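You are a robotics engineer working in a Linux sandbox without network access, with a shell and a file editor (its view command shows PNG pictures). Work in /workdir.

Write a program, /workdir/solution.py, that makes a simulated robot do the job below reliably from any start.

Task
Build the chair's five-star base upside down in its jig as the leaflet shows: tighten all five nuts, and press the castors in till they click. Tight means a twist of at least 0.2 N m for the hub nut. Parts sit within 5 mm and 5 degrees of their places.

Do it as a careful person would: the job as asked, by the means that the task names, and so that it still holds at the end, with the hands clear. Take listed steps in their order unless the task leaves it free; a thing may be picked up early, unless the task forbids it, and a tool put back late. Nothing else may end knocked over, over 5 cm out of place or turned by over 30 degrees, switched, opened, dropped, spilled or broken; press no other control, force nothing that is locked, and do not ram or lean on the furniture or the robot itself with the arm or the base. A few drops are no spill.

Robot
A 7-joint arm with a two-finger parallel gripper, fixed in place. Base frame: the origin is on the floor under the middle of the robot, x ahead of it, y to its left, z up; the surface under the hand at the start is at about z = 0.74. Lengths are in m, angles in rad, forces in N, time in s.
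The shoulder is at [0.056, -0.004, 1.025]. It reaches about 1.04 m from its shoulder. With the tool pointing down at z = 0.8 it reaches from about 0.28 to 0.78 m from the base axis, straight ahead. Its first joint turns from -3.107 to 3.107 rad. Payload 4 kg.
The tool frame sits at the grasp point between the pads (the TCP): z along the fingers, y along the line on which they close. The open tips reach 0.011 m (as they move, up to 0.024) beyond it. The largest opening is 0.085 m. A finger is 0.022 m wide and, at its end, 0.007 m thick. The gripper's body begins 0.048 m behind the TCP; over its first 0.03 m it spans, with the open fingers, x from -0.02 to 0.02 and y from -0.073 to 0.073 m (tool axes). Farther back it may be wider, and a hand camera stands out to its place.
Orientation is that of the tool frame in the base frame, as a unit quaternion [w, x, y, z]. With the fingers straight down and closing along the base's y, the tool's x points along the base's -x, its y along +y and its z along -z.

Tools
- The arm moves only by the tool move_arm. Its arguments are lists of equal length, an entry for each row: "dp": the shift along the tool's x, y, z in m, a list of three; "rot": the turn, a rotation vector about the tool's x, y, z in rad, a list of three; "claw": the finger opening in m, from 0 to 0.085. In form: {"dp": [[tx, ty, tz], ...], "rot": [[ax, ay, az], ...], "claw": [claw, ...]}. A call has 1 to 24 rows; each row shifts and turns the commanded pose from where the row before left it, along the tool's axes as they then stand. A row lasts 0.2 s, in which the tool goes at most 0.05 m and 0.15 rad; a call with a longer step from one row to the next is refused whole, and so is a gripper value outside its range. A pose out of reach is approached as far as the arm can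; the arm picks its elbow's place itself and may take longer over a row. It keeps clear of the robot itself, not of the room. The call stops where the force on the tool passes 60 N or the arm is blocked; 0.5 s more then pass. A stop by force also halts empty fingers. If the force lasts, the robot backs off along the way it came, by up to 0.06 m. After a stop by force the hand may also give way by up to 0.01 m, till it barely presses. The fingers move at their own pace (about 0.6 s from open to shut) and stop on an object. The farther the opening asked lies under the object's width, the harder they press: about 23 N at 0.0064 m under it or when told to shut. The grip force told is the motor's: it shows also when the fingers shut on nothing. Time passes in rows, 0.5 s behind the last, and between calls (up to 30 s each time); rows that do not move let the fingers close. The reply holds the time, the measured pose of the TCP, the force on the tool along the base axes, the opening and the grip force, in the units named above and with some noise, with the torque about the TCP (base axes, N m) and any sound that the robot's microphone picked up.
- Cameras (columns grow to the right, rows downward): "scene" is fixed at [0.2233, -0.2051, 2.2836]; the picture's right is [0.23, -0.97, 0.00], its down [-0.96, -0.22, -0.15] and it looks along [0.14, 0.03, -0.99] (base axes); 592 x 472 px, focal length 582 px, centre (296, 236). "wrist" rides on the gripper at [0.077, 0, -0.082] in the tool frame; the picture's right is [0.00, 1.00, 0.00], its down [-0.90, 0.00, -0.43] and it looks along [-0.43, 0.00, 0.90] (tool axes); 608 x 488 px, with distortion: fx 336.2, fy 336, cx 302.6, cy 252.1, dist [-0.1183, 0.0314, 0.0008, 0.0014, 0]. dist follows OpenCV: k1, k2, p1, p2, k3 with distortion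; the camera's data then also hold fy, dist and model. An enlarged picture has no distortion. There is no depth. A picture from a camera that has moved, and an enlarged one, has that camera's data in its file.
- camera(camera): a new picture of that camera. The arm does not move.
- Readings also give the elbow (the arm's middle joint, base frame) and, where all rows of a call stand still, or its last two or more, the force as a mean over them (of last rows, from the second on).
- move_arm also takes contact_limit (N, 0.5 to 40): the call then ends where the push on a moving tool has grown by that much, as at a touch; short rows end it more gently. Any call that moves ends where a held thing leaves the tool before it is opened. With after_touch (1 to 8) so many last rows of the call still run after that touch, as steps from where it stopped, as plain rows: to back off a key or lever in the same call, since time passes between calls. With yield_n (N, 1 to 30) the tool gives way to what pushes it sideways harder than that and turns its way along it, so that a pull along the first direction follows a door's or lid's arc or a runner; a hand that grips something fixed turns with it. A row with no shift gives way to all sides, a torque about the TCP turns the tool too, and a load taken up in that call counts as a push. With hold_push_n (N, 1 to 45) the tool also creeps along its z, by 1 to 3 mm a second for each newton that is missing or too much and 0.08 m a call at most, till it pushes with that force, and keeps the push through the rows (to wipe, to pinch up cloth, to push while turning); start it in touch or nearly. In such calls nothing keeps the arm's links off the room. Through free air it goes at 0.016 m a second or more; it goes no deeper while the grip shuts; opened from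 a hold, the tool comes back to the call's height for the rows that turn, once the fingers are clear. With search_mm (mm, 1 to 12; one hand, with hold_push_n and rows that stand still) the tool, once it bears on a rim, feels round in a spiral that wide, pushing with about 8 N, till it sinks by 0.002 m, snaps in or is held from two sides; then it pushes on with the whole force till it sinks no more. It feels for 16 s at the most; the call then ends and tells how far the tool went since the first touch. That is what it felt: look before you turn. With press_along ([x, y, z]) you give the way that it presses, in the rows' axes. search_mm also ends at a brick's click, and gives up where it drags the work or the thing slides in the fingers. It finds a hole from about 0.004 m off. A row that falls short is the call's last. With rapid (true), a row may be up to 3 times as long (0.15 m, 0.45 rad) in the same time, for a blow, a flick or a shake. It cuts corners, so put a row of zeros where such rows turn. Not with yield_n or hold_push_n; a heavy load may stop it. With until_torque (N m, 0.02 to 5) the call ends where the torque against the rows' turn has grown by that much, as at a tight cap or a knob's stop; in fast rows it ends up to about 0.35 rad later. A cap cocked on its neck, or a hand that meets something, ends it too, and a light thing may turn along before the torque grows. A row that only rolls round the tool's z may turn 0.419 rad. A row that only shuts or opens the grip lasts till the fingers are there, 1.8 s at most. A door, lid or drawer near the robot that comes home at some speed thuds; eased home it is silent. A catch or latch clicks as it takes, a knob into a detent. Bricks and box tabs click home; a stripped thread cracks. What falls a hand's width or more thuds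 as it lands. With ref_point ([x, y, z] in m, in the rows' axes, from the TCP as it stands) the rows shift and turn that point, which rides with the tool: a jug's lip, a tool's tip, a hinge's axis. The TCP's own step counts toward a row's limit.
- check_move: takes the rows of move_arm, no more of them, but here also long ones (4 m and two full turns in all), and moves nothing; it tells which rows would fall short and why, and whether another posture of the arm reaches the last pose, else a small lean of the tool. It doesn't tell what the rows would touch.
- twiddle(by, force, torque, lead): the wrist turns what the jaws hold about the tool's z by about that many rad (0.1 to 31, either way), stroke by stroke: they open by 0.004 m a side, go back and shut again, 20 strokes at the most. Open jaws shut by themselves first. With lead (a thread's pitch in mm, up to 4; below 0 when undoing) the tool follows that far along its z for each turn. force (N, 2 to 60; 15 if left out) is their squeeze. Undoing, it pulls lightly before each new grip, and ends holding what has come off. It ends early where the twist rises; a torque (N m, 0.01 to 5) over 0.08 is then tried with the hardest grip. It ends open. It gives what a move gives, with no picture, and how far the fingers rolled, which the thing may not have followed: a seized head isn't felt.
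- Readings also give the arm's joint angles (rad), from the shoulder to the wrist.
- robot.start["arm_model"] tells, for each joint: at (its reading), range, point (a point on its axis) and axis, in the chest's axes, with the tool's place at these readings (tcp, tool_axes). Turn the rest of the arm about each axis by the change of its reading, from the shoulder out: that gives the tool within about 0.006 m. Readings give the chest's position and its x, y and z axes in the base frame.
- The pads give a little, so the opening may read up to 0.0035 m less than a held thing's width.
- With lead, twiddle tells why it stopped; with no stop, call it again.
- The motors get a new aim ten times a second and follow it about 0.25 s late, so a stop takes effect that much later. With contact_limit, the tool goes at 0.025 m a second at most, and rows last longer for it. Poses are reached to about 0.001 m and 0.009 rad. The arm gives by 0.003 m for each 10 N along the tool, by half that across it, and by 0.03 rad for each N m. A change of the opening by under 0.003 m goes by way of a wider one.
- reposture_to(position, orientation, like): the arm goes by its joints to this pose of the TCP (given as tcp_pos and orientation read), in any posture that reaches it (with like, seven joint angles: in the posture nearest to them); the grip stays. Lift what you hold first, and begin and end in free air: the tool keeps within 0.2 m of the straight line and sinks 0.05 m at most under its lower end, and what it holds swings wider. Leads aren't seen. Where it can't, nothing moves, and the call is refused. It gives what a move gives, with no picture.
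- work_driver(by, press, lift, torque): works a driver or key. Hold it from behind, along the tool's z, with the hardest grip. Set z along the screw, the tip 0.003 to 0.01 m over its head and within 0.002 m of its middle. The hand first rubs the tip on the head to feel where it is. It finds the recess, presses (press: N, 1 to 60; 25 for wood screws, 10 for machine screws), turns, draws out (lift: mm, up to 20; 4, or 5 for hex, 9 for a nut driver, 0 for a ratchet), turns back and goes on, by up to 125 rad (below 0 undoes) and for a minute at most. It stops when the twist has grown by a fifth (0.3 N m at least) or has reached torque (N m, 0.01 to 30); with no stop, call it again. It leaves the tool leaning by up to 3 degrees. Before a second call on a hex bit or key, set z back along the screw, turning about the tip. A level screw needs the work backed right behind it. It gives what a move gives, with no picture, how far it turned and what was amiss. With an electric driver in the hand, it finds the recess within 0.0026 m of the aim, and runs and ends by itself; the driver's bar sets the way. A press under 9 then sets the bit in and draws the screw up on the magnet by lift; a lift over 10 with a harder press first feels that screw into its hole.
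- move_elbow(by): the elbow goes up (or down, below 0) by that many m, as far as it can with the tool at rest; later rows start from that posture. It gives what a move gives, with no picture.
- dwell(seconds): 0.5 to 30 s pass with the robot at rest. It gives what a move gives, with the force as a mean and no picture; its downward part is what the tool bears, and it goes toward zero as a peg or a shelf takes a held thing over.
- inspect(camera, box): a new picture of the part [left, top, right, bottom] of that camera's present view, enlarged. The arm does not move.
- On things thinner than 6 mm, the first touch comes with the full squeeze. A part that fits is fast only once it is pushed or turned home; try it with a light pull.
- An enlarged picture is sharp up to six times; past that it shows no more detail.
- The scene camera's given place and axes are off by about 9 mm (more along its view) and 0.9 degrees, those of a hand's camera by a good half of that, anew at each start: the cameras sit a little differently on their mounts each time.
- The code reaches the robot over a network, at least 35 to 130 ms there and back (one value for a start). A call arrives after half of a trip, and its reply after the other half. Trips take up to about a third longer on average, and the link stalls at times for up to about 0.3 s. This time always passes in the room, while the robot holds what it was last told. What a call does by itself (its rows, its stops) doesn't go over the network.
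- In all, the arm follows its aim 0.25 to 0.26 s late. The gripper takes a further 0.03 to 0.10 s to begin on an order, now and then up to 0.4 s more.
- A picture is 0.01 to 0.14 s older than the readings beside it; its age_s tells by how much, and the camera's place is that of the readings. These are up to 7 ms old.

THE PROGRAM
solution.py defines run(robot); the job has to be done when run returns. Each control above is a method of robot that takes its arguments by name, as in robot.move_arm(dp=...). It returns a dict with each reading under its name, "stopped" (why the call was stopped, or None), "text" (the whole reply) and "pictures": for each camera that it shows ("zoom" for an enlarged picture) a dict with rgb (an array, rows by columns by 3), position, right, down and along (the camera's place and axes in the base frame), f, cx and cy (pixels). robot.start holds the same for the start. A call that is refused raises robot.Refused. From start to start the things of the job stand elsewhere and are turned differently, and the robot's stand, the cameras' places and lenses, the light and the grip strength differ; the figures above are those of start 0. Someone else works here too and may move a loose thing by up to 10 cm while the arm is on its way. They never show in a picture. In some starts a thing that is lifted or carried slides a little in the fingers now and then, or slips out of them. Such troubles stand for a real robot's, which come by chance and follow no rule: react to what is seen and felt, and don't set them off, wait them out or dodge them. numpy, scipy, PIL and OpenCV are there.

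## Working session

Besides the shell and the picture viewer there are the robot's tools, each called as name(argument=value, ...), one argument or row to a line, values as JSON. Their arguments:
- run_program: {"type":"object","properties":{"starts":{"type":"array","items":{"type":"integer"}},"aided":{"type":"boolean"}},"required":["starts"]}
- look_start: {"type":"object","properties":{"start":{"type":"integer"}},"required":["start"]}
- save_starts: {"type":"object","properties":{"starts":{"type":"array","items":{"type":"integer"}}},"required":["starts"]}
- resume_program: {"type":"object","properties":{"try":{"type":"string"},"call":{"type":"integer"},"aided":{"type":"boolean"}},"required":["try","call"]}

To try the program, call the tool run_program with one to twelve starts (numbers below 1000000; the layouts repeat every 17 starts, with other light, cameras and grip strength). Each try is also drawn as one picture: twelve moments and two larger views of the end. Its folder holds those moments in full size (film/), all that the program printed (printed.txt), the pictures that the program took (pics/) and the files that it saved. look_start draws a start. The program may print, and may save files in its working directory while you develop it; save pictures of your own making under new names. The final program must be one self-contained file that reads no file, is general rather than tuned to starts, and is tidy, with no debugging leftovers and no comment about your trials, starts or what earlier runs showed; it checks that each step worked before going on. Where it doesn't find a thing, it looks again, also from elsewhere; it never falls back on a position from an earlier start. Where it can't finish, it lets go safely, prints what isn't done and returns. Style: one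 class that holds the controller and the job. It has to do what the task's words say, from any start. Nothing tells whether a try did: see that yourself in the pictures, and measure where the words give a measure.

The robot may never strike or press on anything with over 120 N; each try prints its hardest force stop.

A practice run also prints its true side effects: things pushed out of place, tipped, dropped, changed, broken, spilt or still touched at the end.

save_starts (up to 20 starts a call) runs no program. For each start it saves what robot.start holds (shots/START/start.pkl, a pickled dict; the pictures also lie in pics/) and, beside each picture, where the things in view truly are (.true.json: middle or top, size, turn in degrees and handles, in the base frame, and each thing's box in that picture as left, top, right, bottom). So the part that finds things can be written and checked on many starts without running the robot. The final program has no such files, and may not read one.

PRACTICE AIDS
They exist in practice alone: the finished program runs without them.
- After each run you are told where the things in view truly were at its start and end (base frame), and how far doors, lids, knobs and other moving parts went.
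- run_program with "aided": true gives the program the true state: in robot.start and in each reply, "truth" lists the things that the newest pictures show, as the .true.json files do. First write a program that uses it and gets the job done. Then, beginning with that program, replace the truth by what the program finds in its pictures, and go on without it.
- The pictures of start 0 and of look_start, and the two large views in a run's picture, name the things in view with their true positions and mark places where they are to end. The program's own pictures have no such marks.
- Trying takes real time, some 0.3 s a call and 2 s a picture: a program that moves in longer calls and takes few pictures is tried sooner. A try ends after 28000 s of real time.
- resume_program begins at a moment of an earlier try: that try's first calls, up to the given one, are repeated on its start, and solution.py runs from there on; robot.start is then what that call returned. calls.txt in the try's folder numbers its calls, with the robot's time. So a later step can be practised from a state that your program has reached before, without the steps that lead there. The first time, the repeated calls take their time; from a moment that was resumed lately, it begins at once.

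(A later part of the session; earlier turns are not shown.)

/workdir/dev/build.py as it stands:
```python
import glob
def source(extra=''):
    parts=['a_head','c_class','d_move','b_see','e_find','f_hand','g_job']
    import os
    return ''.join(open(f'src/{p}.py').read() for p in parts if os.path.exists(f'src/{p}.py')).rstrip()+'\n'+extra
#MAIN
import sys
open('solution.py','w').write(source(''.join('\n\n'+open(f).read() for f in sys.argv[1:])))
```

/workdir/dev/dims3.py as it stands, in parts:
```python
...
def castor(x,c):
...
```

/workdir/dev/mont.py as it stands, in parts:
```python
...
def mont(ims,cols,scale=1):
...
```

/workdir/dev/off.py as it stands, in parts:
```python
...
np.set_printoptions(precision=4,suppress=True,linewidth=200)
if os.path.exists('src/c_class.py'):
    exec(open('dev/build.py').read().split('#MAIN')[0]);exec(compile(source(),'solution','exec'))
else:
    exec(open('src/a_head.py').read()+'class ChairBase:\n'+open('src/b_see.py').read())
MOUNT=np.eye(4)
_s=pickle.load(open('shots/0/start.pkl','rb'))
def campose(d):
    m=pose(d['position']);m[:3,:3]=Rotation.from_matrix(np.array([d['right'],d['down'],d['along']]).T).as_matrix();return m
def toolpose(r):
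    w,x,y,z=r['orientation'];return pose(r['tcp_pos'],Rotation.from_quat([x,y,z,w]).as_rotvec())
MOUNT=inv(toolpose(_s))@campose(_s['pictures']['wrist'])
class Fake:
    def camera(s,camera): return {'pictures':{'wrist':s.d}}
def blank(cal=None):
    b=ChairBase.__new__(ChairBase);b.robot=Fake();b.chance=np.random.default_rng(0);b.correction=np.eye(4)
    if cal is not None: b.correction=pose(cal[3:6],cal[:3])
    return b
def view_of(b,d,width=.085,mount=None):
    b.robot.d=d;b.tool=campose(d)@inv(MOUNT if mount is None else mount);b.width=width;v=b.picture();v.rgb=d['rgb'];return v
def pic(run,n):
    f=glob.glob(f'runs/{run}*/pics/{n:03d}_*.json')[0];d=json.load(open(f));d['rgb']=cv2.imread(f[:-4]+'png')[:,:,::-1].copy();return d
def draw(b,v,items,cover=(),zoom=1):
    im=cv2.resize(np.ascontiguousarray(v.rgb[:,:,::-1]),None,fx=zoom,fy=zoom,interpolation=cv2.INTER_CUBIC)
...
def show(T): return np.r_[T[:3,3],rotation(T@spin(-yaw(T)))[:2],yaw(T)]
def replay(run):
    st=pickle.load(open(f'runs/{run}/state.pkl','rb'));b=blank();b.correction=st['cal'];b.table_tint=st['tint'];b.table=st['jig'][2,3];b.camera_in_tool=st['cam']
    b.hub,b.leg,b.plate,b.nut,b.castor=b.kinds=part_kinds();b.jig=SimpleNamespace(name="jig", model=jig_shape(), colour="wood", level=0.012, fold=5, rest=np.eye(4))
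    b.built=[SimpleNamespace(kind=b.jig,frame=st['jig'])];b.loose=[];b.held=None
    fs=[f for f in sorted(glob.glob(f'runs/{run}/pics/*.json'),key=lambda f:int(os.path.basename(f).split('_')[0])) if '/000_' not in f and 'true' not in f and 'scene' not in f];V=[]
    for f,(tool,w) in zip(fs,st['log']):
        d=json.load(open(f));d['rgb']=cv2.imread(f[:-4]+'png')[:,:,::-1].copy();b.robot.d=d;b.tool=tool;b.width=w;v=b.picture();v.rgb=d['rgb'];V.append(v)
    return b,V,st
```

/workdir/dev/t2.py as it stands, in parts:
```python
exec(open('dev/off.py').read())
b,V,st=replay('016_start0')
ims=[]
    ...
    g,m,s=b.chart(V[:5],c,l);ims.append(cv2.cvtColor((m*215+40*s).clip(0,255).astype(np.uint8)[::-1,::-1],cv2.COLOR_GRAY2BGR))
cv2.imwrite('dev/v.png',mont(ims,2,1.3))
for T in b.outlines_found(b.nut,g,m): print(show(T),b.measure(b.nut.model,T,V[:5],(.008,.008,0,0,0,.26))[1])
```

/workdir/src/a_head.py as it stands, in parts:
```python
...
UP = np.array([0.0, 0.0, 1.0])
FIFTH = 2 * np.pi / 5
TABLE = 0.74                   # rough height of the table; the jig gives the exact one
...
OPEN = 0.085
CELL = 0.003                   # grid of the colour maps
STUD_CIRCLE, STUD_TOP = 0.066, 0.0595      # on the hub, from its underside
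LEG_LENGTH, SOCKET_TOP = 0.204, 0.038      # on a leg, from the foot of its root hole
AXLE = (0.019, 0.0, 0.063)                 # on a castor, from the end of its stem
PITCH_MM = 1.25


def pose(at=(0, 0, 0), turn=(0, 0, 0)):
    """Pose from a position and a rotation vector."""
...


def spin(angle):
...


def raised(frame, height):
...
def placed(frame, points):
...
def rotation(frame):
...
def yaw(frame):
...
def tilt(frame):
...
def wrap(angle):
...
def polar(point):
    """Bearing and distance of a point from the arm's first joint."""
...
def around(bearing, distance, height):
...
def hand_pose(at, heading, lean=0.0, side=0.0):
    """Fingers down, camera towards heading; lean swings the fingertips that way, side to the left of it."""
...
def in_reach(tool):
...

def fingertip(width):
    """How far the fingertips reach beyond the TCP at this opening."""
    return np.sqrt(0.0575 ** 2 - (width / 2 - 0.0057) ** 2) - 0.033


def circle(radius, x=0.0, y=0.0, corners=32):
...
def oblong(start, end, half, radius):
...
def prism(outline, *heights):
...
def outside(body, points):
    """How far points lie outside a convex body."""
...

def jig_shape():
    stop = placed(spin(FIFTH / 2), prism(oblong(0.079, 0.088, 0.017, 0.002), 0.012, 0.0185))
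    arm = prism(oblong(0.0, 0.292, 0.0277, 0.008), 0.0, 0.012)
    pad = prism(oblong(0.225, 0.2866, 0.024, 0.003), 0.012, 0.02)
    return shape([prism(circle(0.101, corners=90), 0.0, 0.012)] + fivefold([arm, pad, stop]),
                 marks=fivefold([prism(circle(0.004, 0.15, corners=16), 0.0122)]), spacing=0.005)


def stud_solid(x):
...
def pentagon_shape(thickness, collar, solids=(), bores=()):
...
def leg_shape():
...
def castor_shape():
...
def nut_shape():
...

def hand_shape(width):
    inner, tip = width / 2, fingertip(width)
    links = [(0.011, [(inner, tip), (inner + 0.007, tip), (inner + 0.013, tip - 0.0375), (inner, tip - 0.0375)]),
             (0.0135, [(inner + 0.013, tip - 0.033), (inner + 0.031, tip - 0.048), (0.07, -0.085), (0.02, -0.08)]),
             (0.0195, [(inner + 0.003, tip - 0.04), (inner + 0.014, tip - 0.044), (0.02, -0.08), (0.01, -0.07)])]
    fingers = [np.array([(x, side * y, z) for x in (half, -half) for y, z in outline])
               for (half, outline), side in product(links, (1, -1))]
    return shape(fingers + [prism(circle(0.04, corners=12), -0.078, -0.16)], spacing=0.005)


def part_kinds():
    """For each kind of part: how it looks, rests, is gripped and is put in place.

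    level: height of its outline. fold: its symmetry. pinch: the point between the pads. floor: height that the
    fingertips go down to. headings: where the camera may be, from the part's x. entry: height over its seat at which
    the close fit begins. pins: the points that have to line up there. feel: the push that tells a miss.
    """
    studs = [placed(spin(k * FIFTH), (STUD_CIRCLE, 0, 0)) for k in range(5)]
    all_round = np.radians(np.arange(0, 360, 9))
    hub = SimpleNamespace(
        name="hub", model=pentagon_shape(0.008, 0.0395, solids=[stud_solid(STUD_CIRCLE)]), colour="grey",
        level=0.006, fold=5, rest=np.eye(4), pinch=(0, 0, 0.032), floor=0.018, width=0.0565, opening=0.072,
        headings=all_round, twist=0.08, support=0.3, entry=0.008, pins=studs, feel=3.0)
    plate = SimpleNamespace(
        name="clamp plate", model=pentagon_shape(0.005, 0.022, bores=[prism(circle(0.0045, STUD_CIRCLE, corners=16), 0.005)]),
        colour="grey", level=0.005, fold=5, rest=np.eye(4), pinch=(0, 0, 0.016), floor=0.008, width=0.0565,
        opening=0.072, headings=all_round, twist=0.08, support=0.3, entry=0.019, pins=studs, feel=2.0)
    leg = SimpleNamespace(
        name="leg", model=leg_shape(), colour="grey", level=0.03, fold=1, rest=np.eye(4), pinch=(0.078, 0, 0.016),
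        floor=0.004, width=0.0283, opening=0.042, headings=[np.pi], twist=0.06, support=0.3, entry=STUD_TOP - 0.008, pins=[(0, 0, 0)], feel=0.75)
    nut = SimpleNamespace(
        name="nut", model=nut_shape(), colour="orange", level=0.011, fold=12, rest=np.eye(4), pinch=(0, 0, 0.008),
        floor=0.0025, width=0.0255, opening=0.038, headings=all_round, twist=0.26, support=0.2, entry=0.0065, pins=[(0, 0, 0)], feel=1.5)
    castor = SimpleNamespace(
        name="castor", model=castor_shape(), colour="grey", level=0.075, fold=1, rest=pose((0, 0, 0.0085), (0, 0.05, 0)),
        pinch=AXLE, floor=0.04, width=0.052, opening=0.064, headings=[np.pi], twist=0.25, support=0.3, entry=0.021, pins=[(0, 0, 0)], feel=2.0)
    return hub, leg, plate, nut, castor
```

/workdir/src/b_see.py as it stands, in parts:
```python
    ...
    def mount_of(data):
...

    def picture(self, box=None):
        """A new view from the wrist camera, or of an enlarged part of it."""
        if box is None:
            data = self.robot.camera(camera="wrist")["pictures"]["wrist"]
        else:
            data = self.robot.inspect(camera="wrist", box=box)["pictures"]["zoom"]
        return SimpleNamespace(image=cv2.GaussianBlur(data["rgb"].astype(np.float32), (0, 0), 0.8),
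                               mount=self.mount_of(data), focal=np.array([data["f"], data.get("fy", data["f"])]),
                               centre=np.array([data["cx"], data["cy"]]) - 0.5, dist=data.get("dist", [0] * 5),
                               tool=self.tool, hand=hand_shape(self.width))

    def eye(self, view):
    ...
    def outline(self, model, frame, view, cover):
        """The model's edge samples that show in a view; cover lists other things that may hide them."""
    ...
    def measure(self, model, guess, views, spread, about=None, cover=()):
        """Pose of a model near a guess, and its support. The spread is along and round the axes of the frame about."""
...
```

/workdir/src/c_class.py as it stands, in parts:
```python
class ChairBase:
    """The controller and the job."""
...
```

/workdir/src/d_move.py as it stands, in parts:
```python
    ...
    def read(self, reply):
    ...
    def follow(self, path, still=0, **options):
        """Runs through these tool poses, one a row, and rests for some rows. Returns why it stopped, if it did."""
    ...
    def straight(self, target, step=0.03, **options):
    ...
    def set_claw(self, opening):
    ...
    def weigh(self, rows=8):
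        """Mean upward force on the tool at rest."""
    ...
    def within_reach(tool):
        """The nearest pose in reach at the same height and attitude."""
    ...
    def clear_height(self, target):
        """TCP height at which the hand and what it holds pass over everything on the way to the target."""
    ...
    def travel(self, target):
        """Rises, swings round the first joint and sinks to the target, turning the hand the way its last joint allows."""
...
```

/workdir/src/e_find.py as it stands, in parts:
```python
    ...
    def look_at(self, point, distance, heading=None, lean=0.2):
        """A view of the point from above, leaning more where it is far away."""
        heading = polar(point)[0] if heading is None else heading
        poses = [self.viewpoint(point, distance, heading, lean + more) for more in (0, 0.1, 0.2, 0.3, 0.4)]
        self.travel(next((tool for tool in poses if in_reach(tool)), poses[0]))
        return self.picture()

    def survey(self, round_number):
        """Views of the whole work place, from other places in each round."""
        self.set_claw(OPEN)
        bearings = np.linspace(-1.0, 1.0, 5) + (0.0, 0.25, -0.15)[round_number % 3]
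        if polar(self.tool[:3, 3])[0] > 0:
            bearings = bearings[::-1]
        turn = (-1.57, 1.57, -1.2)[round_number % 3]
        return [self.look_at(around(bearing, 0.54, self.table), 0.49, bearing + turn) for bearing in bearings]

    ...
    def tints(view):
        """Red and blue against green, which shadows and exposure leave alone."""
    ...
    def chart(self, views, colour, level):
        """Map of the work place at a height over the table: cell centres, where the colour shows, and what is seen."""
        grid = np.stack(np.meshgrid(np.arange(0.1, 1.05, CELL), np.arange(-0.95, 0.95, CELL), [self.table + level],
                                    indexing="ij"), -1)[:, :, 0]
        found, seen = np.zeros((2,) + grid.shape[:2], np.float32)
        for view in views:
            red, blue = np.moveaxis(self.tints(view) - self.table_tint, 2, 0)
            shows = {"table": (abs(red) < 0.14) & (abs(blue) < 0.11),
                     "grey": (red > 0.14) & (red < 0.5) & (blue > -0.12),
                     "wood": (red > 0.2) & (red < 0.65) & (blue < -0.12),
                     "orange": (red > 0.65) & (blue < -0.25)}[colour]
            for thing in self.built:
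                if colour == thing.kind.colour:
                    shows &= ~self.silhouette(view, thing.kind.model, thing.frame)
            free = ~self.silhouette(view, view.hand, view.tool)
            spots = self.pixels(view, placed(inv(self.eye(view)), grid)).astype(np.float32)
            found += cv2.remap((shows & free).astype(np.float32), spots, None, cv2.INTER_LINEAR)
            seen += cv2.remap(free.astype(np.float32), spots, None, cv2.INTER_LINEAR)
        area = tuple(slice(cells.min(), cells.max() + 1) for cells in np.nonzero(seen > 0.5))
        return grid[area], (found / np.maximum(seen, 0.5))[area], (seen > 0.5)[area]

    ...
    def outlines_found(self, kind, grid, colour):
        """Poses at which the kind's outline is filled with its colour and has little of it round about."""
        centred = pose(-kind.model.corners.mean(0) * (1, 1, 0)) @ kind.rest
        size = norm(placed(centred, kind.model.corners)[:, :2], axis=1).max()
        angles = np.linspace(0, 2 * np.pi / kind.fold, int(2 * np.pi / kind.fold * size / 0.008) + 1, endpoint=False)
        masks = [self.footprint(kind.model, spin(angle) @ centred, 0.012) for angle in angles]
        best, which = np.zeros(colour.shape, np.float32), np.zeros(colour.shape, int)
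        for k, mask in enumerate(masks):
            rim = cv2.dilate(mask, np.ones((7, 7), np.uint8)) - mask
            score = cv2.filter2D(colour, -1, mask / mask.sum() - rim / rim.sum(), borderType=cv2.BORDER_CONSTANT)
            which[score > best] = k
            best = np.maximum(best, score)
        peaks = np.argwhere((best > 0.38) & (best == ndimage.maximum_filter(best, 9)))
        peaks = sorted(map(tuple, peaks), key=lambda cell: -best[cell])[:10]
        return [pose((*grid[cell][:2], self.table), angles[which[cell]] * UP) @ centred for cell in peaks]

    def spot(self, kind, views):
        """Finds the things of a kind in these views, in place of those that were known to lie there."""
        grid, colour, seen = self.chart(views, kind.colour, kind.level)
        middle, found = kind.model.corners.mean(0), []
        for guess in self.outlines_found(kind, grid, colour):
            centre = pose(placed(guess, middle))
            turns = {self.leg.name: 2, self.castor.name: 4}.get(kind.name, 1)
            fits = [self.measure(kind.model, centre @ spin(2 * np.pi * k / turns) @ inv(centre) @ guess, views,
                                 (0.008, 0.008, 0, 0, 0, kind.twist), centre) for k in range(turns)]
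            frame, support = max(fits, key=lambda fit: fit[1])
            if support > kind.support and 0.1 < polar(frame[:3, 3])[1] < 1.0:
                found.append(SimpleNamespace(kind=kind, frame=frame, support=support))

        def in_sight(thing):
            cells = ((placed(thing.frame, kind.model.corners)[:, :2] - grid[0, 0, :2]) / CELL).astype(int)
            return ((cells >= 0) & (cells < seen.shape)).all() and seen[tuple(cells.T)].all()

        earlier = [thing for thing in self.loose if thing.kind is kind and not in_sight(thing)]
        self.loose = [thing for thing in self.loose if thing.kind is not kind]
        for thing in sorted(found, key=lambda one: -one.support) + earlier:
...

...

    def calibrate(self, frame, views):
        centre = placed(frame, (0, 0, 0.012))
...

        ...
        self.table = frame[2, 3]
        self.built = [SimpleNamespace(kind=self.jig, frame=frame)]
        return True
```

View /workdir/dev/v1.png

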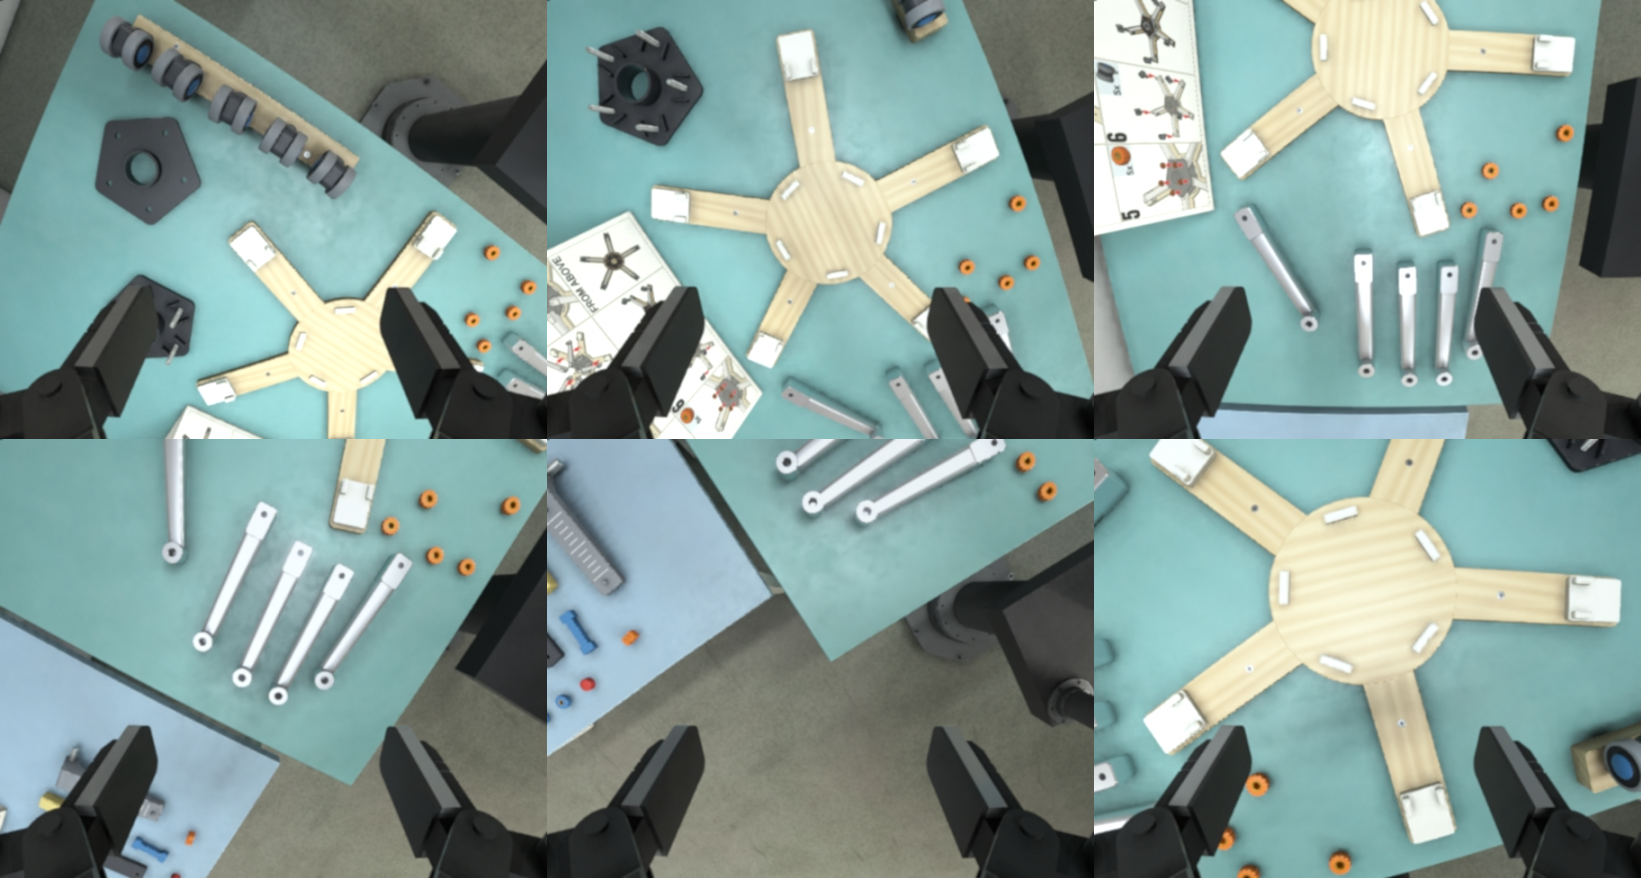

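```bash
cd /workdir; cat > dev/t3.py <<'E'
exec(open('dev/off.py').read())
ims=[]
for run,s in(('016_start0',0),('016_start2',2)):
    b,V,st=replay(run)
    print(b.table_tint)
    for v in V[:8]:
        ti=b.tints(v)-b.table_tint
        im=np.dstack([ti[...,1]*400+128,128+0*ti[...,0],ti[...,0]*400+128]).clip(0,255).astype(np.uint8)
        ims.append(im)
    for i,(x,y) in ((4,(50,100)),(4,(150,150)),(4,(350,150)),(3,(100,400)),(3,(100,100)),(5,(300,20)),(5,(500,400)),(0,(100,330))):
        ti=b.tints(V[i])-b.table_tint;print(i,x,y,np.median(ti[y-8:y+8,x-8:x+8].reshape(-1,2),0),V[i].image[y,x])
cv2.imwrite('dev/v.png',mont(ims,4,.6))
E
python3 dev/t3.py; grep -n "def \|^#" dev/x.py | head -60; cat runs/014_start0/printed.txt | head -60
```

```text
[-0.2656 -0.0045]
4 50 100 [0.0986 0.0998] [ 85.4358 101.7571 113.5995]
4 150 150 [0.119  0.0851] [163.9073 190.4035 207.3367]
4 350 150 [ 0.0431 -0.0009] [159.6705 200.8414 200.2368]
3 100 400 [ 0.2347 -0.0175] [ 98.0864 100.8997  98.8732]
3 100 100 [-0.0334 -0.0043] [128.3594 174.8481 174.1306]
5 300 20 [-0.0471 -0.0035] [140.1285 194.576  192.9256]
5 500 400 [0.2115 0.0095] [ 94.3521 100.3231 100.6423]
0 100 330 [-0.0668  0.0063] [133.3322 189.0276 189.9266]
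[-0.2285 -0.0248]
4 50 100 [ 0.2559 -0.0923] [39.5112 38.1993 32.9078]
4 150 150 [ 0.2462 -0.0831] [44.5834 43.4016 38.0618]
4 350 150 [ 0.3399 -0.1584] [129.0355 113.7938  91.4041]
3 100 400 [ 0.2608 -0.0434] [25.8883 25.1777 22.7053]
3 100 100 [-0.0403 -0.0082] [ 95.5355 127.7627 122.8531]
5 300 20 [-0.0317 -0.0007] [131.2185 172.4983 167.7291]
5 500 400 [ 0.0363 -0.0045] [37.3317 46.903  44.8558]
0 100 330 [ 0.2645 -0.0703] [71.9001 68.6319 62.1563]
3:def turn(v): return Rotation.from_rotvec(v).as_matrix()
4:def rot_z(a):
6:def rot_y(a):
8:def hand(heading,lean=0.): return rot_z(heading)@rot_y(-lean)@np.diag([1.,-1,-1])
9:def wrap(a): return (a+np.pi)%(2*np.pi)-np.pi
11:    def __init__(s,start):
17:    def fk(s,q):
24:def ik(p,R,q3=0.,flip=False):
34:def tip_of(w):
36:def hand_points(w):
38:    def slab(hx,a,b,n):
50:    def __init__(s,robot):
52:    def upd(s,r,tag=None):
60:    def go(s,p,R=None,step=.045,tag=None,still=0,**kw):
70:    def fine(s,p,R,tag=None):
75:    def hold(s,tag,n=3,**kw): return s.upd(s.r.move_arm(dp=[[0,0,0]]*n,rot=[[0,0,0]]*n,claw=[s.claw]*n,**kw),tag)
76:    def grip(s,w,tag='grip'): s.claw=w;return s.hold(tag,1)
77:    def jump(s,p,R):
83:    def pic(s,box=None):
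85:    def weigh(s,tag): s.upd(s.r.dwell(seconds=2),tag)
87:def dirv(a): return np.array([np.cos(a),np.sin(a),0])
88:def servo(x,pt,local,R,steps,tol=.00025,n=8,say=True):
grip 400.2 [ 0.5565 -0.087   0.8222] F [0.3, -1.2, 0.1] T [0.0, -0.01, 0.01] w 0.025 22.7 {'mean force': [0.02, -0.12, 0.15]}
h 401.5 [ 0.5565 -0.087   0.8222] F [0.3, -0.4, -0.6] T [0.01, 0.01, -0.02] w 0.025 23.6 {'mean force': [0.02, 0.13, 0.11]}
-0.024 0.253 0.025 None None
-0.045 0.33 0.025 None None
-0.073 0.253 0.0255 None None
-0.098 0.16 0.0255 None None
-0.126 0.163 0.0255 None None
-0.15 0.193 0.0261 None None
-0.181 0.053 0.0261 None None
-0.195 0.137 0.0261 None None
-0.225 0.097 0.0261 None None
-0.255 0.103 0.0261 None None
-0.277 0.093 0.0255 None None
-0.297 0.09 0.0255 None None
-0.326 0.097 0.0255 None None
-0.354 0.003 0.0255 None None
-0.379 0.033 0.0253 None None
-0.4 0.077 0.0253 None None
-0.42 0.2 0.025 None None
-0.441 0.223 0.0252 None None
-0.473 0.237 0.0252 None None
-0.501 0.253 0.0258 None None
-0.52 0.243 0.0258 None None
-0.541 0.21 0.0258 None None
-0.523 -0.057 0.0258 None None
-0.483 0.047 0.0258 None None
-0.455 -0.087 0.0251 None None
-0.431 -0.183 0.0251 None None
-0.389 -0.2 0.0251 None None
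-0.365 -0.25 0.0251 None None
-0.324 -0.147 0.0251 None None
-0.293 -0.227 0.0251 None None
-0.26 -0.21 0.0251 None None
-0.225 -0.127 0.0253 None None
```

View /workdir/dev/v.png

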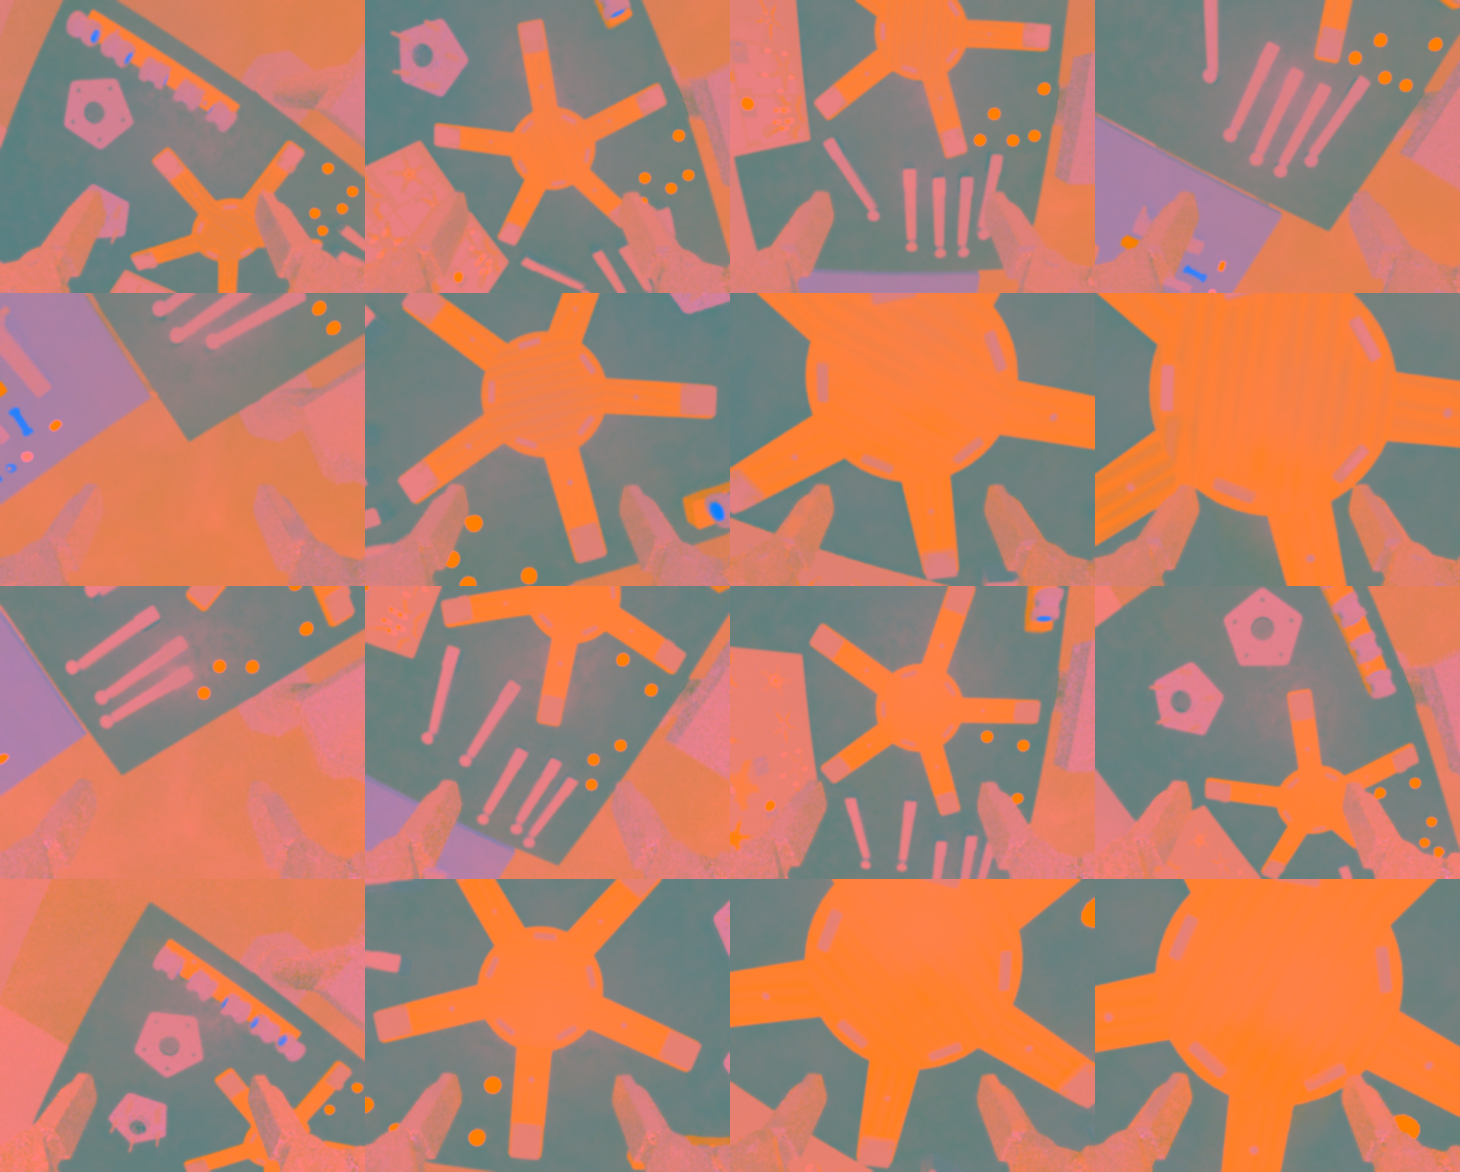

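```bash
cd /workdir; python3 - <<'E'
import re
p='src/a_head.py';s=open(p).read()
s=s[:s.index('def part_kinds')]+'''def part_kinds():
    """For each kind of part: how it looks, rests, is gripped and is put in place.

    level: height of its outline. fold: its symmetry. support: least share of its edges that must show.
    pinch: the point between the pads. bite: how far the fingertips go down past it. headings: where the camera may
    be, from the part's x. lean: the hand's best lean. side: its largest sideways lean. entry: height over the seat at
    which the close fit begins. pins: the points that have to line up there. feel: the push that tells a miss.
    """
    def kind(name, model, **traits):
        usual = dict(count=5, colour="grey", fold=1, rest=np.eye(4), support=0.45, twist=0.08, lean=0.0, side=0.0,
                     headings=np.radians(np.arange(0, 360, 9)), pins=[(0, 0, 0)], feel=2.0)
        middle = (model.corners.min(0) + model.corners.max(0)) / 2
        return SimpleNamespace(name=name, model=model, middle=middle, **{**usual, **traits})

    studs = [placed(spin(k * FIFTH), (STUD_CIRCLE, 0, 0)) for k in range(5)]
    hole = prism(circle(0.0045, STUD_CIRCLE, corners=16), 0.006)
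    return (
        kind("jig", jig_shape(), colour="wood", level=0.012, fold=5),
        kind("hub", pentagon_shape(0.008, 0.0395, solids=[stud_solid(STUD_CIRCLE)]), count=1, level=0.006, fold=5,
             support=0.55, pinch=(0, 0, 0.032), bite=0.014, width=0.0565, opening=0.072, entry=0.007, pins=studs),
        kind("leg", leg_shape(), level=0.03, support=0.4, pinch=(0.078, 0, 0.016), bite=0.012, width=0.0283,
             opening=0.042, headings=[np.pi], side=0.45, entry=STUD_TOP - 0.008, feel=0.9),
        kind("clamp plate", pentagon_shape(0.006, 0.022, bores=[hole]), count=1, level=0.005, fold=5,
             pinch=(0, 0, 0.016), bite=0.007, width=0.0565, opening=0.072, entry=STUD_TOP - 0.04, pins=studs),
        kind("nut", nut_shape(), colour="orange", level=0.011, fold=12, twist=0.26, pinch=(0, 0, 0.008), bite=0.0055,
             width=0.0255, opening=0.038, side=0.25, entry=0.0065, feel=1.5),
        kind("castor", castor_shape(), level=0.07, rest=pose((0, 0, 0.0085), (0, 0.05, 0)), twist=0.25, pinch=AXLE,
             bite=0.023, width=0.052, opening=0.066, headings=[np.pi], lean=-0.25, entry=0.0215))


'''
s=s.replace('''def fingertip(width):''','''def strain(tool):
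    """How awkward a tool pose is for the arm; infinite where it or the way up from it is out of reach."""
    if not (in_reach(tool) and in_reach(raised(tool, 0.05))):
        return np.inf
    return 0.3 * np.arccos(np.clip(-tool[2, 2], -1, 1)) ** 2 + 0.003 * wrap(yaw(tool) - polar(tool[:3, 3])[0]) ** 2


def fingertip(width):''')
s=s.replace('''def jig_shape():''','''def gap(model, frame, other, other_frame):
    """Least distance between two models, up to 0.02 m; below zero where they overlap."""
    least, relative = 0.02, inv(frame) @ other_frame
    for bodies, points in ((model.bodies, placed(relative, other.edges[:, 0])),
                           (other.bodies, placed(inv(relative), model.edges[:, 0]))):
        for body in bodies:
            near = points[norm(points - body.middle, axis=1) < body.radius + least]
            least = outside(body, near).min(initial=least)
    return least


def jig_shape():''')
s=s.replace('''def hand_shape(width):
    inner''','''def hand_shape(width, more=()):
    inner''').replace("-0.078, -0.16)], spacing","-0.078, -0.16), *more], spacing")
open(p,'w').write(s)

open('src/c_class.py','w').write('''class ChairBase:
    """The controller and the job."""

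    def __init__(self, robot):
        self.robot = robot
        self.chance = np.random.default_rng(0)
        self.claw, self.heard = OPEN, ""
        self.read(robot.start)
        self.camera_in_tool = inv(self.tool) @ self.mount_of(robot.start["pictures"]["wrist"])
        self.correction = np.eye(4)     # the camera's true pose in its given one
        self.table, self.table_tint, self.desk = TABLE, None, None
        self.surveys = 0
        self.jig, *self.kinds = part_kinds()
        self.hub, self.leg, self.plate, self.nut, self.castor = self.kinds
        self.loose = []                 # things seen lying about: kind, frame, support
        self.built = []                 # the jig and what is mounted in it: kind, frame, place
        self.held = None                # the thing in the hand: kind, grip, origin

''')

p='src/b_see.py';s=open(p).read()
s=s.replace('''    def picture(self, box=None):
        """A new view from the wrist camera, or of an enlarged part of it."""
        if box is None:
            data = self.robot.camera(camera="wrist")["pictures"]["wrist"]
        else:
            data = self.robot.inspect(camera="wrist", box=box)["pictures"]["zoom"]
''','''    def picture(self):
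        """A new view from the wrist camera."""
        data = self.robot.camera(camera="wrist")["pictures"]["wrist"]
''')
open(p,'w').write(s+'\n')

p='src/e_find.py';s=open(p).read()
s=s.replace('''        self.travel(next((tool for tool in poses if in_reach(tool)), poses[0]))
''','''        tool = next((tool for tool in poses if in_reach(tool)), poses[0])
        self.travel(raised(tool, max(0.0, self.clear_height(tool) - tool[2, 3])))
''')
s=s.replace('''    def survey(self, round_number):
        """Views of the whole work place, from other places in each round."""
        self.set_claw(OPEN)
        bearings = np.linspace(-1.0, 1.0, 5) + (0.0, 0.25, -0.15)[round_number % 3]
''','''    def survey(self):
        """Views of the whole work place, from other places each time."""
        self.set_claw(OPEN)
        shift, turn = ((0.0, -1.57), (-0.15, 1.57), (0.2, -1.2))[self.surveys % 3]
        self.surveys += 1
        bearings = np.linspace(-1.05, 0.95, 5) + shift
''').replace('''        turn = (-1.57, 1.57, -1.2)[round_number % 3]
''','')
s=s.replace('''(abs(red) < 0.14) & (abs(blue) < 0.11)''','''(abs(red) < 0.13) & (abs(blue) < 0.05)''').replace('''(red > 0.2) & (red < 0.65) & (blue < -0.12)''','''(red > 0.2) & (red - blue < 0.75) & (blue < -0.11)''').replace('''(red > 0.65) & (blue < -0.25)''','''red - blue > 0.75''')
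a=s.index('    def spot(');b=s.index('    def calibrate')
s=s[:a]+'''    def on_desk(self, points, margin=0.0):
        """Whether these points all lie over the work table, that far from its edge."""
        origin, depth = self.desk
        cells = (np.atleast_2d(points)[:, :2] - origin) / CELL
        return ndimage.map_coordinates(depth, cells.T, order=0).min() > margin

    def spot(self, kind, views):
        """Finds the loose things of a kind in these views, in place of those that were known to lie there.

        Returns the places of what may be such a thing but needs a better view.
        """
        grid, colour, seen = self.chart(views, kind.colour, kind.level)
        found, doubtful = [], []
        for guess in self.outlines_found(kind, grid, colour):
            centre = pose(placed(guess, kind.middle))
            turns = {self.leg.name: 2, self.castor.name: 4}.get(kind.name, 1)
            fits = [self.measure(kind.model, centre @ spin(2 * np.pi * k / turns) @ inv(centre) @ guess, views,
                                 (0.01, 0.01, 0, 0, 0, kind.twist), centre) for k in range(turns)]
            frame, support = max(fits, key=lambda fit: fit[1])
            if support > kind.support:
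                found.append(SimpleNamespace(kind=kind, frame=frame, support=support))
            else:
                doubtful.append(centre[:3, 3])

        def in_sight(thing):
            cells = ((placed(thing.frame, kind.model.corners)[:, :2] - grid[0, 0, :2]) / CELL).astype(int)
            return ((cells >= 0) & (cells < seen.shape)).all() and seen[tuple(cells.T)].all()

        earlier = [thing for thing in self.loose if thing.kind is kind and not in_sight(thing)]
        self.loose = [thing for thing in self.loose if thing.kind is not kind]
        for thing in sorted(found, key=lambda one: -one.support) + earlier:
            if self.missing(kind) and self.vacant(placed(thing.frame, kind.middle)):
                self.loose.append(thing)
        return [point for point in doubtful if self.vacant(point)]

    def missing(self, kind):
        return kind.count - sum(thing.kind is kind for thing in self.loose + self.built)

    def vacant(self, point):
        """Whether no known part lies at this point."""
        for thing in self.loose + self.built[1:]:
            centre = placed(thing.frame, thing.kind.middle)
            if norm(point[:2] - centre[:2]) < 0.8 * thing.kind.width:
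                return False
        return True

    def take_stock(self, kinds, views):
        """Finds the things of these kinds, and looks closer at doubtful places while some are missing."""
        doubts = [(kind, self.spot(kind, views)) for kind in kinds]
        for kind, points in doubts:
            for point in points[:3]:
                if self.missing(kind) and self.vacant(point):
                    self.spot(kind, [self.look_at(point, 0.3)])

    def find_jig(self):
        """Finds the table, the jig and, from views of it all round, how the camera really sits on the hand."""
        for _ in range(3):
            views = self.survey()
            tints = np.vstack([self.tints(view)[20:280:4, 150:450:4].reshape(-1, 2) for view in views[1:-1]])
            counts, *bins = np.histogram2d(*tints.T, bins=50, range=[(-1, 1)] * 2)
            common = np.unravel_index(ndimage.gaussian_filter(counts, 1).argmax(), counts.shape)
            common = np.array([bins[0][common[0]], bins[1][common[1]]]) + 0.02
            self.table_tint = np.median(tints[norm(tints - common, axis=1) < 0.1], axis=0)
            grid, colour, _ = self.chart(views, "table", 0.0)
            patches = ndimage.label(ndimage.binary_opening(colour > 0.3, iterations=2))[0]
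            desk = np.pad(patches == np.argmax(np.bincount(patches.ravel())[1:]) + 1, 30)
            desk = ndimage.binary_fill_holes(ndimage.binary_closing(desk, iterations=25))
            self.desk = grid[0, 0, :2] - 30 * CELL, ndimage.distance_transform_edt(desk) * CELL
            guesses = self.outlines_found(self.jig, *self.chart(views, "wood", self.jig.level)[:2])
            if guesses and self.calibrate(guesses[0], views):
                return views
        raise RuntimeError("the jig was not found")

'''+s[b:]
s=s.replace('''        centred = pose(-kind.model.corners.mean(0) * (1, 1, 0)) @ kind.rest''','''        centred = pose(-kind.middle * (1, 1, 0)) @ kind.rest''')
s=s.replace('''        peaks = sorted(map(tuple, peaks), key=lambda cell: -best[cell])[:10]
''','''        peaks = [cell for cell in map(tuple, peaks) if self.on_desk(grid[cell])]
        peaks = sorted(peaks, key=lambda cell: -best[cell])[:10]
''')
s=s.replace("frame=frame)]\n        return True","frame=frame, place=0)]\n        return True")
open(p,'w').write(s)
p='src/a_head.py';s=open(p).read()
s=s.replace('''        middle = (model.corners.min(0) + model.corners.max(0)) / 2
        return SimpleNamespace(name=name, model=model, middle=middle, **{**usual, **traits})''','''        return SimpleNamespace(name=name, model=model, middle=model.corners.mean(0), **{**usual, **traits})''')
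s=s.replace('''kind("leg", leg_shape(), level''','''kind("leg", leg_shape(), level''')
open(p,'w').write(s)
E
cat > src/f_hand.py <<'E'
    # Handling

    def crowding(self, model, frame, things):
        """Cost of how near a model comes to these things; infinite where it touches one."""
        least = min((gap(model, frame, thing.kind.model, thing.frame) for thing in things
                     if norm(thing.frame[:2, 3] - frame[:2, 3]) < 0.45), default=1.0)
        return np.inf if least < 0.0005 else (100 * max(0.0, 0.003 - least)) ** 2

    @staticmethod
    def grasps(thing):
        """Ways to take a thing: their cost, the tool's pose, and the grip once the thing has squared up to the pads."""
        kind, ways = thing.kind, []
        pinch = placed(thing.frame, kind.pinch)
        tips = np.array([(x, side * (width / 2 + 0.007), fingertip(width))
                         for x, side, width in product((0.011, -0.011), (1, -1), (kind.width, kind.opening))])
        for angle in kind.headings:
            across = (thing.frame @ spin(angle))[:3, 1]
            heading, square = np.arctan2(-across[0], across[1]), np.arcsin(across[2])
            for lean, side in product(np.linspace(-0.6, 0.6, 25), np.unique(np.linspace(-1, 1, 11) * kind.side)):
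                tool = hand_pose(pinch, heading, lean, square + side)
                depth = pose((0, 0, (kind.bite + (tips @ tool[2, :3]).min()) / -tool[2, 2]))
                cost = strain(tool @ depth) + (lean - kind.lean) ** 2 + side ** 2
                if cost < np.inf:
                    ways.append((cost, tool @ depth, inv(hand_pose(pinch, heading, lean, square) @ depth) @ thing.frame))
        return sorted(ways, key=lambda way: way[0])

    def plan(self, thing, seats):
        """The easiest grasp that leaves room for the hand where the thing lies and at one of the seats, or None."""
        housing = placed(self.camera_in_tool, prism(oblong(-0.025, 0.025, 0.025, 0.004), -0.03, 0.008))
        hand = hand_shape(thing.kind.opening, [housing])
        best, chosen = np.inf, None
        for cost, tool, grip in self.grasps(thing):
            if cost >= best:
                break
            end = min((seat @ inv(grip) for seat in seats), key=strain)
            cost += strain(end)
            for where, things in ((tool, self.loose + self.built), (end, self.built)):
                if cost < best:
                    cost += self.crowding(hand, where, things)
            if cost < best:
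                best, chosen = cost, SimpleNamespace(thing=thing, tool=tool, grip=grip, seat=end @ grip)
        return chosen

    def nudge(self, target, still=0):
        """One small step to the target's height and most of the way to the rest of it, since small moves overshoot."""
        shift = (target[:3, 3] - self.tool[:3, 3]) * (0.65, 0.65, 1.0)
        return self.straight(pose(shift) @ self.tool @ pose(turn=0.65 * rotation(inv(self.tool) @ target)), still=still)

    def settle(self, target, pins):
        """Nudges the tool until the pins, given in its axes, stand where they would at the target."""
        for tolerance in np.linspace(0.0003, 0.0008, 14):
            error = placed(target, pins) - placed(self.tool, pins)
            askew = norm(rotation(inv(self.tool) @ target))
            if norm(error * (1, 1, 0.4), axis=1).max() < tolerance and askew < 25 * tolerance:
                break
            self.nudge(target)

    def pick(self, plan):
        """Looks at the thing once more from just above, takes it and lifts it clear."""
        thing, kind = plan.thing, plan.thing.kind
        self.set_claw(kind.opening)
        self.travel(raised(plan.tool, 0.075))
        centre = pose(placed(thing.frame, kind.pinch))
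        frame, support = self.measure(kind.model, thing.frame, [self.picture()], (0.007, 0.007, 0, 0, 0, 0.06), centre)
        self.note("pick", kind, frame, thing.frame, support)
        if support < 0.75 * kind.support:
            raise RuntimeError(f"the {kind.name} is no longer where it was seen")
        tool, thing.frame = frame @ inv(thing.frame) @ plan.tool, frame
        self.straight(raised(tool, 0.06))
        if self.straight(raised(tool, 0.001), contact_limit=4):
            raise RuntimeError(f"the fingers met something above the {kind.name}")
        self.settle(tool, [(0, 0, 0)])
        self.set_claw(0.0)
        self.follow([], still=2)
        if abs(self.width - kind.width) > 0.004:
            raise RuntimeError(f"the fingers closed to {self.width:.3f} m and not on the {kind.name}")
        offset = (inv(self.tool) @ tool)[:3, 3] * (1, 0, 1)
        self.held = SimpleNamespace(kind=kind, grip=pose(offset) @ plan.grip, origin=frame)
        self.loose = [other for other in self.loose if other is not thing]
        self.straight(self.within_reach(raised(self.tool, 0.03)), step=0.008)

    def check_grip(self, view):
        """Measures how the held thing sits in the fingers, where it may have slid or swung."""
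        held, kind = self.held, self.held.kind
        pivot = pose(placed(held.grip, kind.pinch))
        turn = 0.04 if kind.fold == 1 else 0.08
        grip, support = self.measure(kind.model, view.tool @ held.grip, [view],
                                     (0.002, 0.001, 0.001, 0.015, 0.03, turn), view.tool @ pivot)
        for swing in (0.0, -0.2, 0.2):
            guess = view.tool @ pivot @ pose(turn=(0, swing, 0)) @ inv(pivot) @ held.grip
            wide = self.measure(kind.model, guess, [view], (0.012, 0.0015, 0.01, 0.03, 0.13, turn), view.tool @ pivot)
            if wide[1] > support + 0.06:
                grip, support = wide
        self.note("grip", kind, inv(view.tool) @ grip, held.grip, support)
        if support < 0.5 * kind.support:
            raise RuntimeError(f"the {kind.name} can't be made out in the fingers")
        held.grip = inv(view.tool) @ grip

    def holding(self, frame):
        """Tool pose that brings the held thing to this pose."""
        return frame @ inv(self.held.grip)

    def lead_in(self, seat):
        """Lowers the held part into the mouth of its close fit in small steps. Tells whether it went in."""
        kind = self.held.kind
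        above = self.holding(raised(seat, kind.entry + 0.002))
        self.straight(above, step=0.01)
        self.settle(above, placed(self.held.grip, kind.pins))
        free = self.weigh()
        for depth in np.linspace(-0.0005, 0.0045, 5):
            self.nudge(self.holding(raised(seat, kind.entry - depth)), still=5)
            self.note("lead", kind, self.tool @ self.held.grip, seat, self.force[2] - free)
            if self.force[2] - free > kind.feel:
                return False
        if kind is self.leg:
            self.check_grip(self.picture())
        return (self.tool @ self.held.grip)[2, 3] < seat[2, 3] + kind.entry - 0.002

    def let_go(self, opening):
        """Opens the fingers and draws them up clear."""
        self.held = None
        self.set_claw(opening)
        self.straight(self.within_reach(raised(self.tool, 0.04)), step=0.015)

    def free_places(self, kind, point):
        """Places on the table where a thing of this kind may rest, the nearest to the point first."""
        spots = [around(bearing, distance, self.table)
                 for bearing, distance in product(np.arange(-1.3, 1.3, 0.07), np.arange(0.32, 0.68, 0.04))]
        for spot in sorted(spots, key=lambda spot: norm(spot - point)):
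            frames = [pose(spot, angle * UP) @ pose(-kind.middle * (1, 1, 0))
                      for angle in np.linspace(0, 2 * np.pi, 12, endpoint=False)]
            frames = [frame for frame in frames if self.on_desk(placed(frame, kind.model.corners), 0.03)
                      and all(gap(kind.model, frame, thing.kind.model, thing.frame) >= 0.02
                              for thing in self.loose + self.built)]
            if frames:
                yield frames

    def put_down(self):
        """Sets the held thing down on a free part of the table; a castor goes back where it was."""
        kind, frame = self.held.kind, self.held.origin
        if kind is not self.castor:
            for frames in self.free_places(kind, self.tool[:3, 3]):
                best = min(frames, key=lambda one: strain(self.holding(one)))
                if strain(self.holding(best)) < np.inf:
                    frame = best
                    break
        try:
            self.travel(self.holding(raised(frame, 0.04)))
            self.straight(self.holding(frame), step=0.003, contact_limit=4)
        finally:
            if self.held:
                self.loose.append(SimpleNamespace(kind=kind, frame=frame, support=1.0))
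                self.let_go(kind.opening)

E
cat > src/g_job.py <<'E'
    # The job

    def mounted(self, kind, place=0):
        return next((thing for thing in self.built if thing.kind is kind and thing.place == place), None)

    def seat(self, kind, place):
        """Where a part belongs, and the thing that it is fitted to. A nut's seat is the start of the thread."""
        jig, hub = self.mounted(self.jig), self.mounted(self.hub)
        if kind is self.hub:
            return raised(jig.frame, 0.012), jig
        if kind is self.plate:
            return raised(hub.frame, 0.04), hub
        if kind is self.castor:
            leg = self.mounted(self.leg, place)
            return leg.frame @ pose((LEG_LENGTH, 0, 0.0165)), leg
        stud = hub.frame @ spin(place * FIFTH) @ pose((STUD_CIRCLE, 0, 0))
        if kind is self.nut:
            return raised(stud, 0.046 + THREAD), hub
        way = placed(jig.frame @ spin(place * FIFTH), (STUD_CIRCLE + LEG_LENGTH, 0, 0)) - stud[:3, 3]
        return pose(stud[:3, 3] + 0.008 * UP, np.arctan2(way[1], way[0]) * UP), hub

    def others(self, thing):
        return [(other.kind.model, other.frame) for other in self.built[1:] if other is not thing]

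    def refresh(self, base, views, cover=()):
        """Measures again a mounted thing that has some play in its seat."""
        if base.kind is not self.jig:
            frame, support = self.measure(base.kind.model, base.frame, views, (0.002, 0.002, 0, 0, 0, 0.015),
                                          pose(placed(base.frame, base.kind.middle)), self.others(base) + list(cover))
            self.note("base", base.kind, frame, base.frame, support)
            if support > 0.6 * base.kind.support:
                base.frame = frame

    def fetch(self, kind, seat):
        """Takes a part of this kind with a grip that suits the seat. Returns how it is turned there."""
        if not any(thing.kind is kind for thing in self.loose):
            self.take_stock([kind], self.survey())
        things = sorted((thing for thing in self.loose if thing.kind is kind),
                        key=lambda thing: -polar(placed(thing.frame, kind.pinch))[1])
        if not things:
            raise RuntimeError(f"no {kind.name} was found")
        seats = [seat @ spin(2 * np.pi * k / kind.fold) for k in range(kind.fold)]
        for thing in things:
            self.near = placed(thing.frame, kind.middle)
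            plan = self.plan(thing, seats)
            if plan:
                self.pick(plan)
                return inv(seat) @ plan.seat
        raise RuntimeError(f"no {kind.name} lies where the hand can take it")

    def insert(self, place, turn):
        """Carries the held part over its seat, aims by the camera and lowers it in. Returns the seat."""
        kind = self.held.kind
        seat, base = self.seat(kind, place)
        self.travel(self.holding(raised(seat @ turn, kind.entry + 0.02)))
        for attempt in range(6):
            view = self.picture()
            self.check_grip(view)
            self.refresh(base, [view], [(kind.model, view.tool @ self.held.grip)])
            seat = self.seat(kind, place)[0] @ turn
            if kind is self.nut:
                seat = seat @ spin(yaw(self.tool @ self.held.grip) - yaw(seat))
            if not in_reach(self.holding(seat)):
                break
            search = 0.001 * (attempt > 1) * spin(attempt * np.pi / 2)[:3, 0]
            if self.lead_in(pose(search) @ seat):
                return seat
            self.straight(raised(self.tool, 0.02), step=0.01)
        raise RuntimeError(f"the {kind.name} did not go in")

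    def lower(self, seat):
        """Lowers the held part until its seat bears it."""
        kind = self.held.kind
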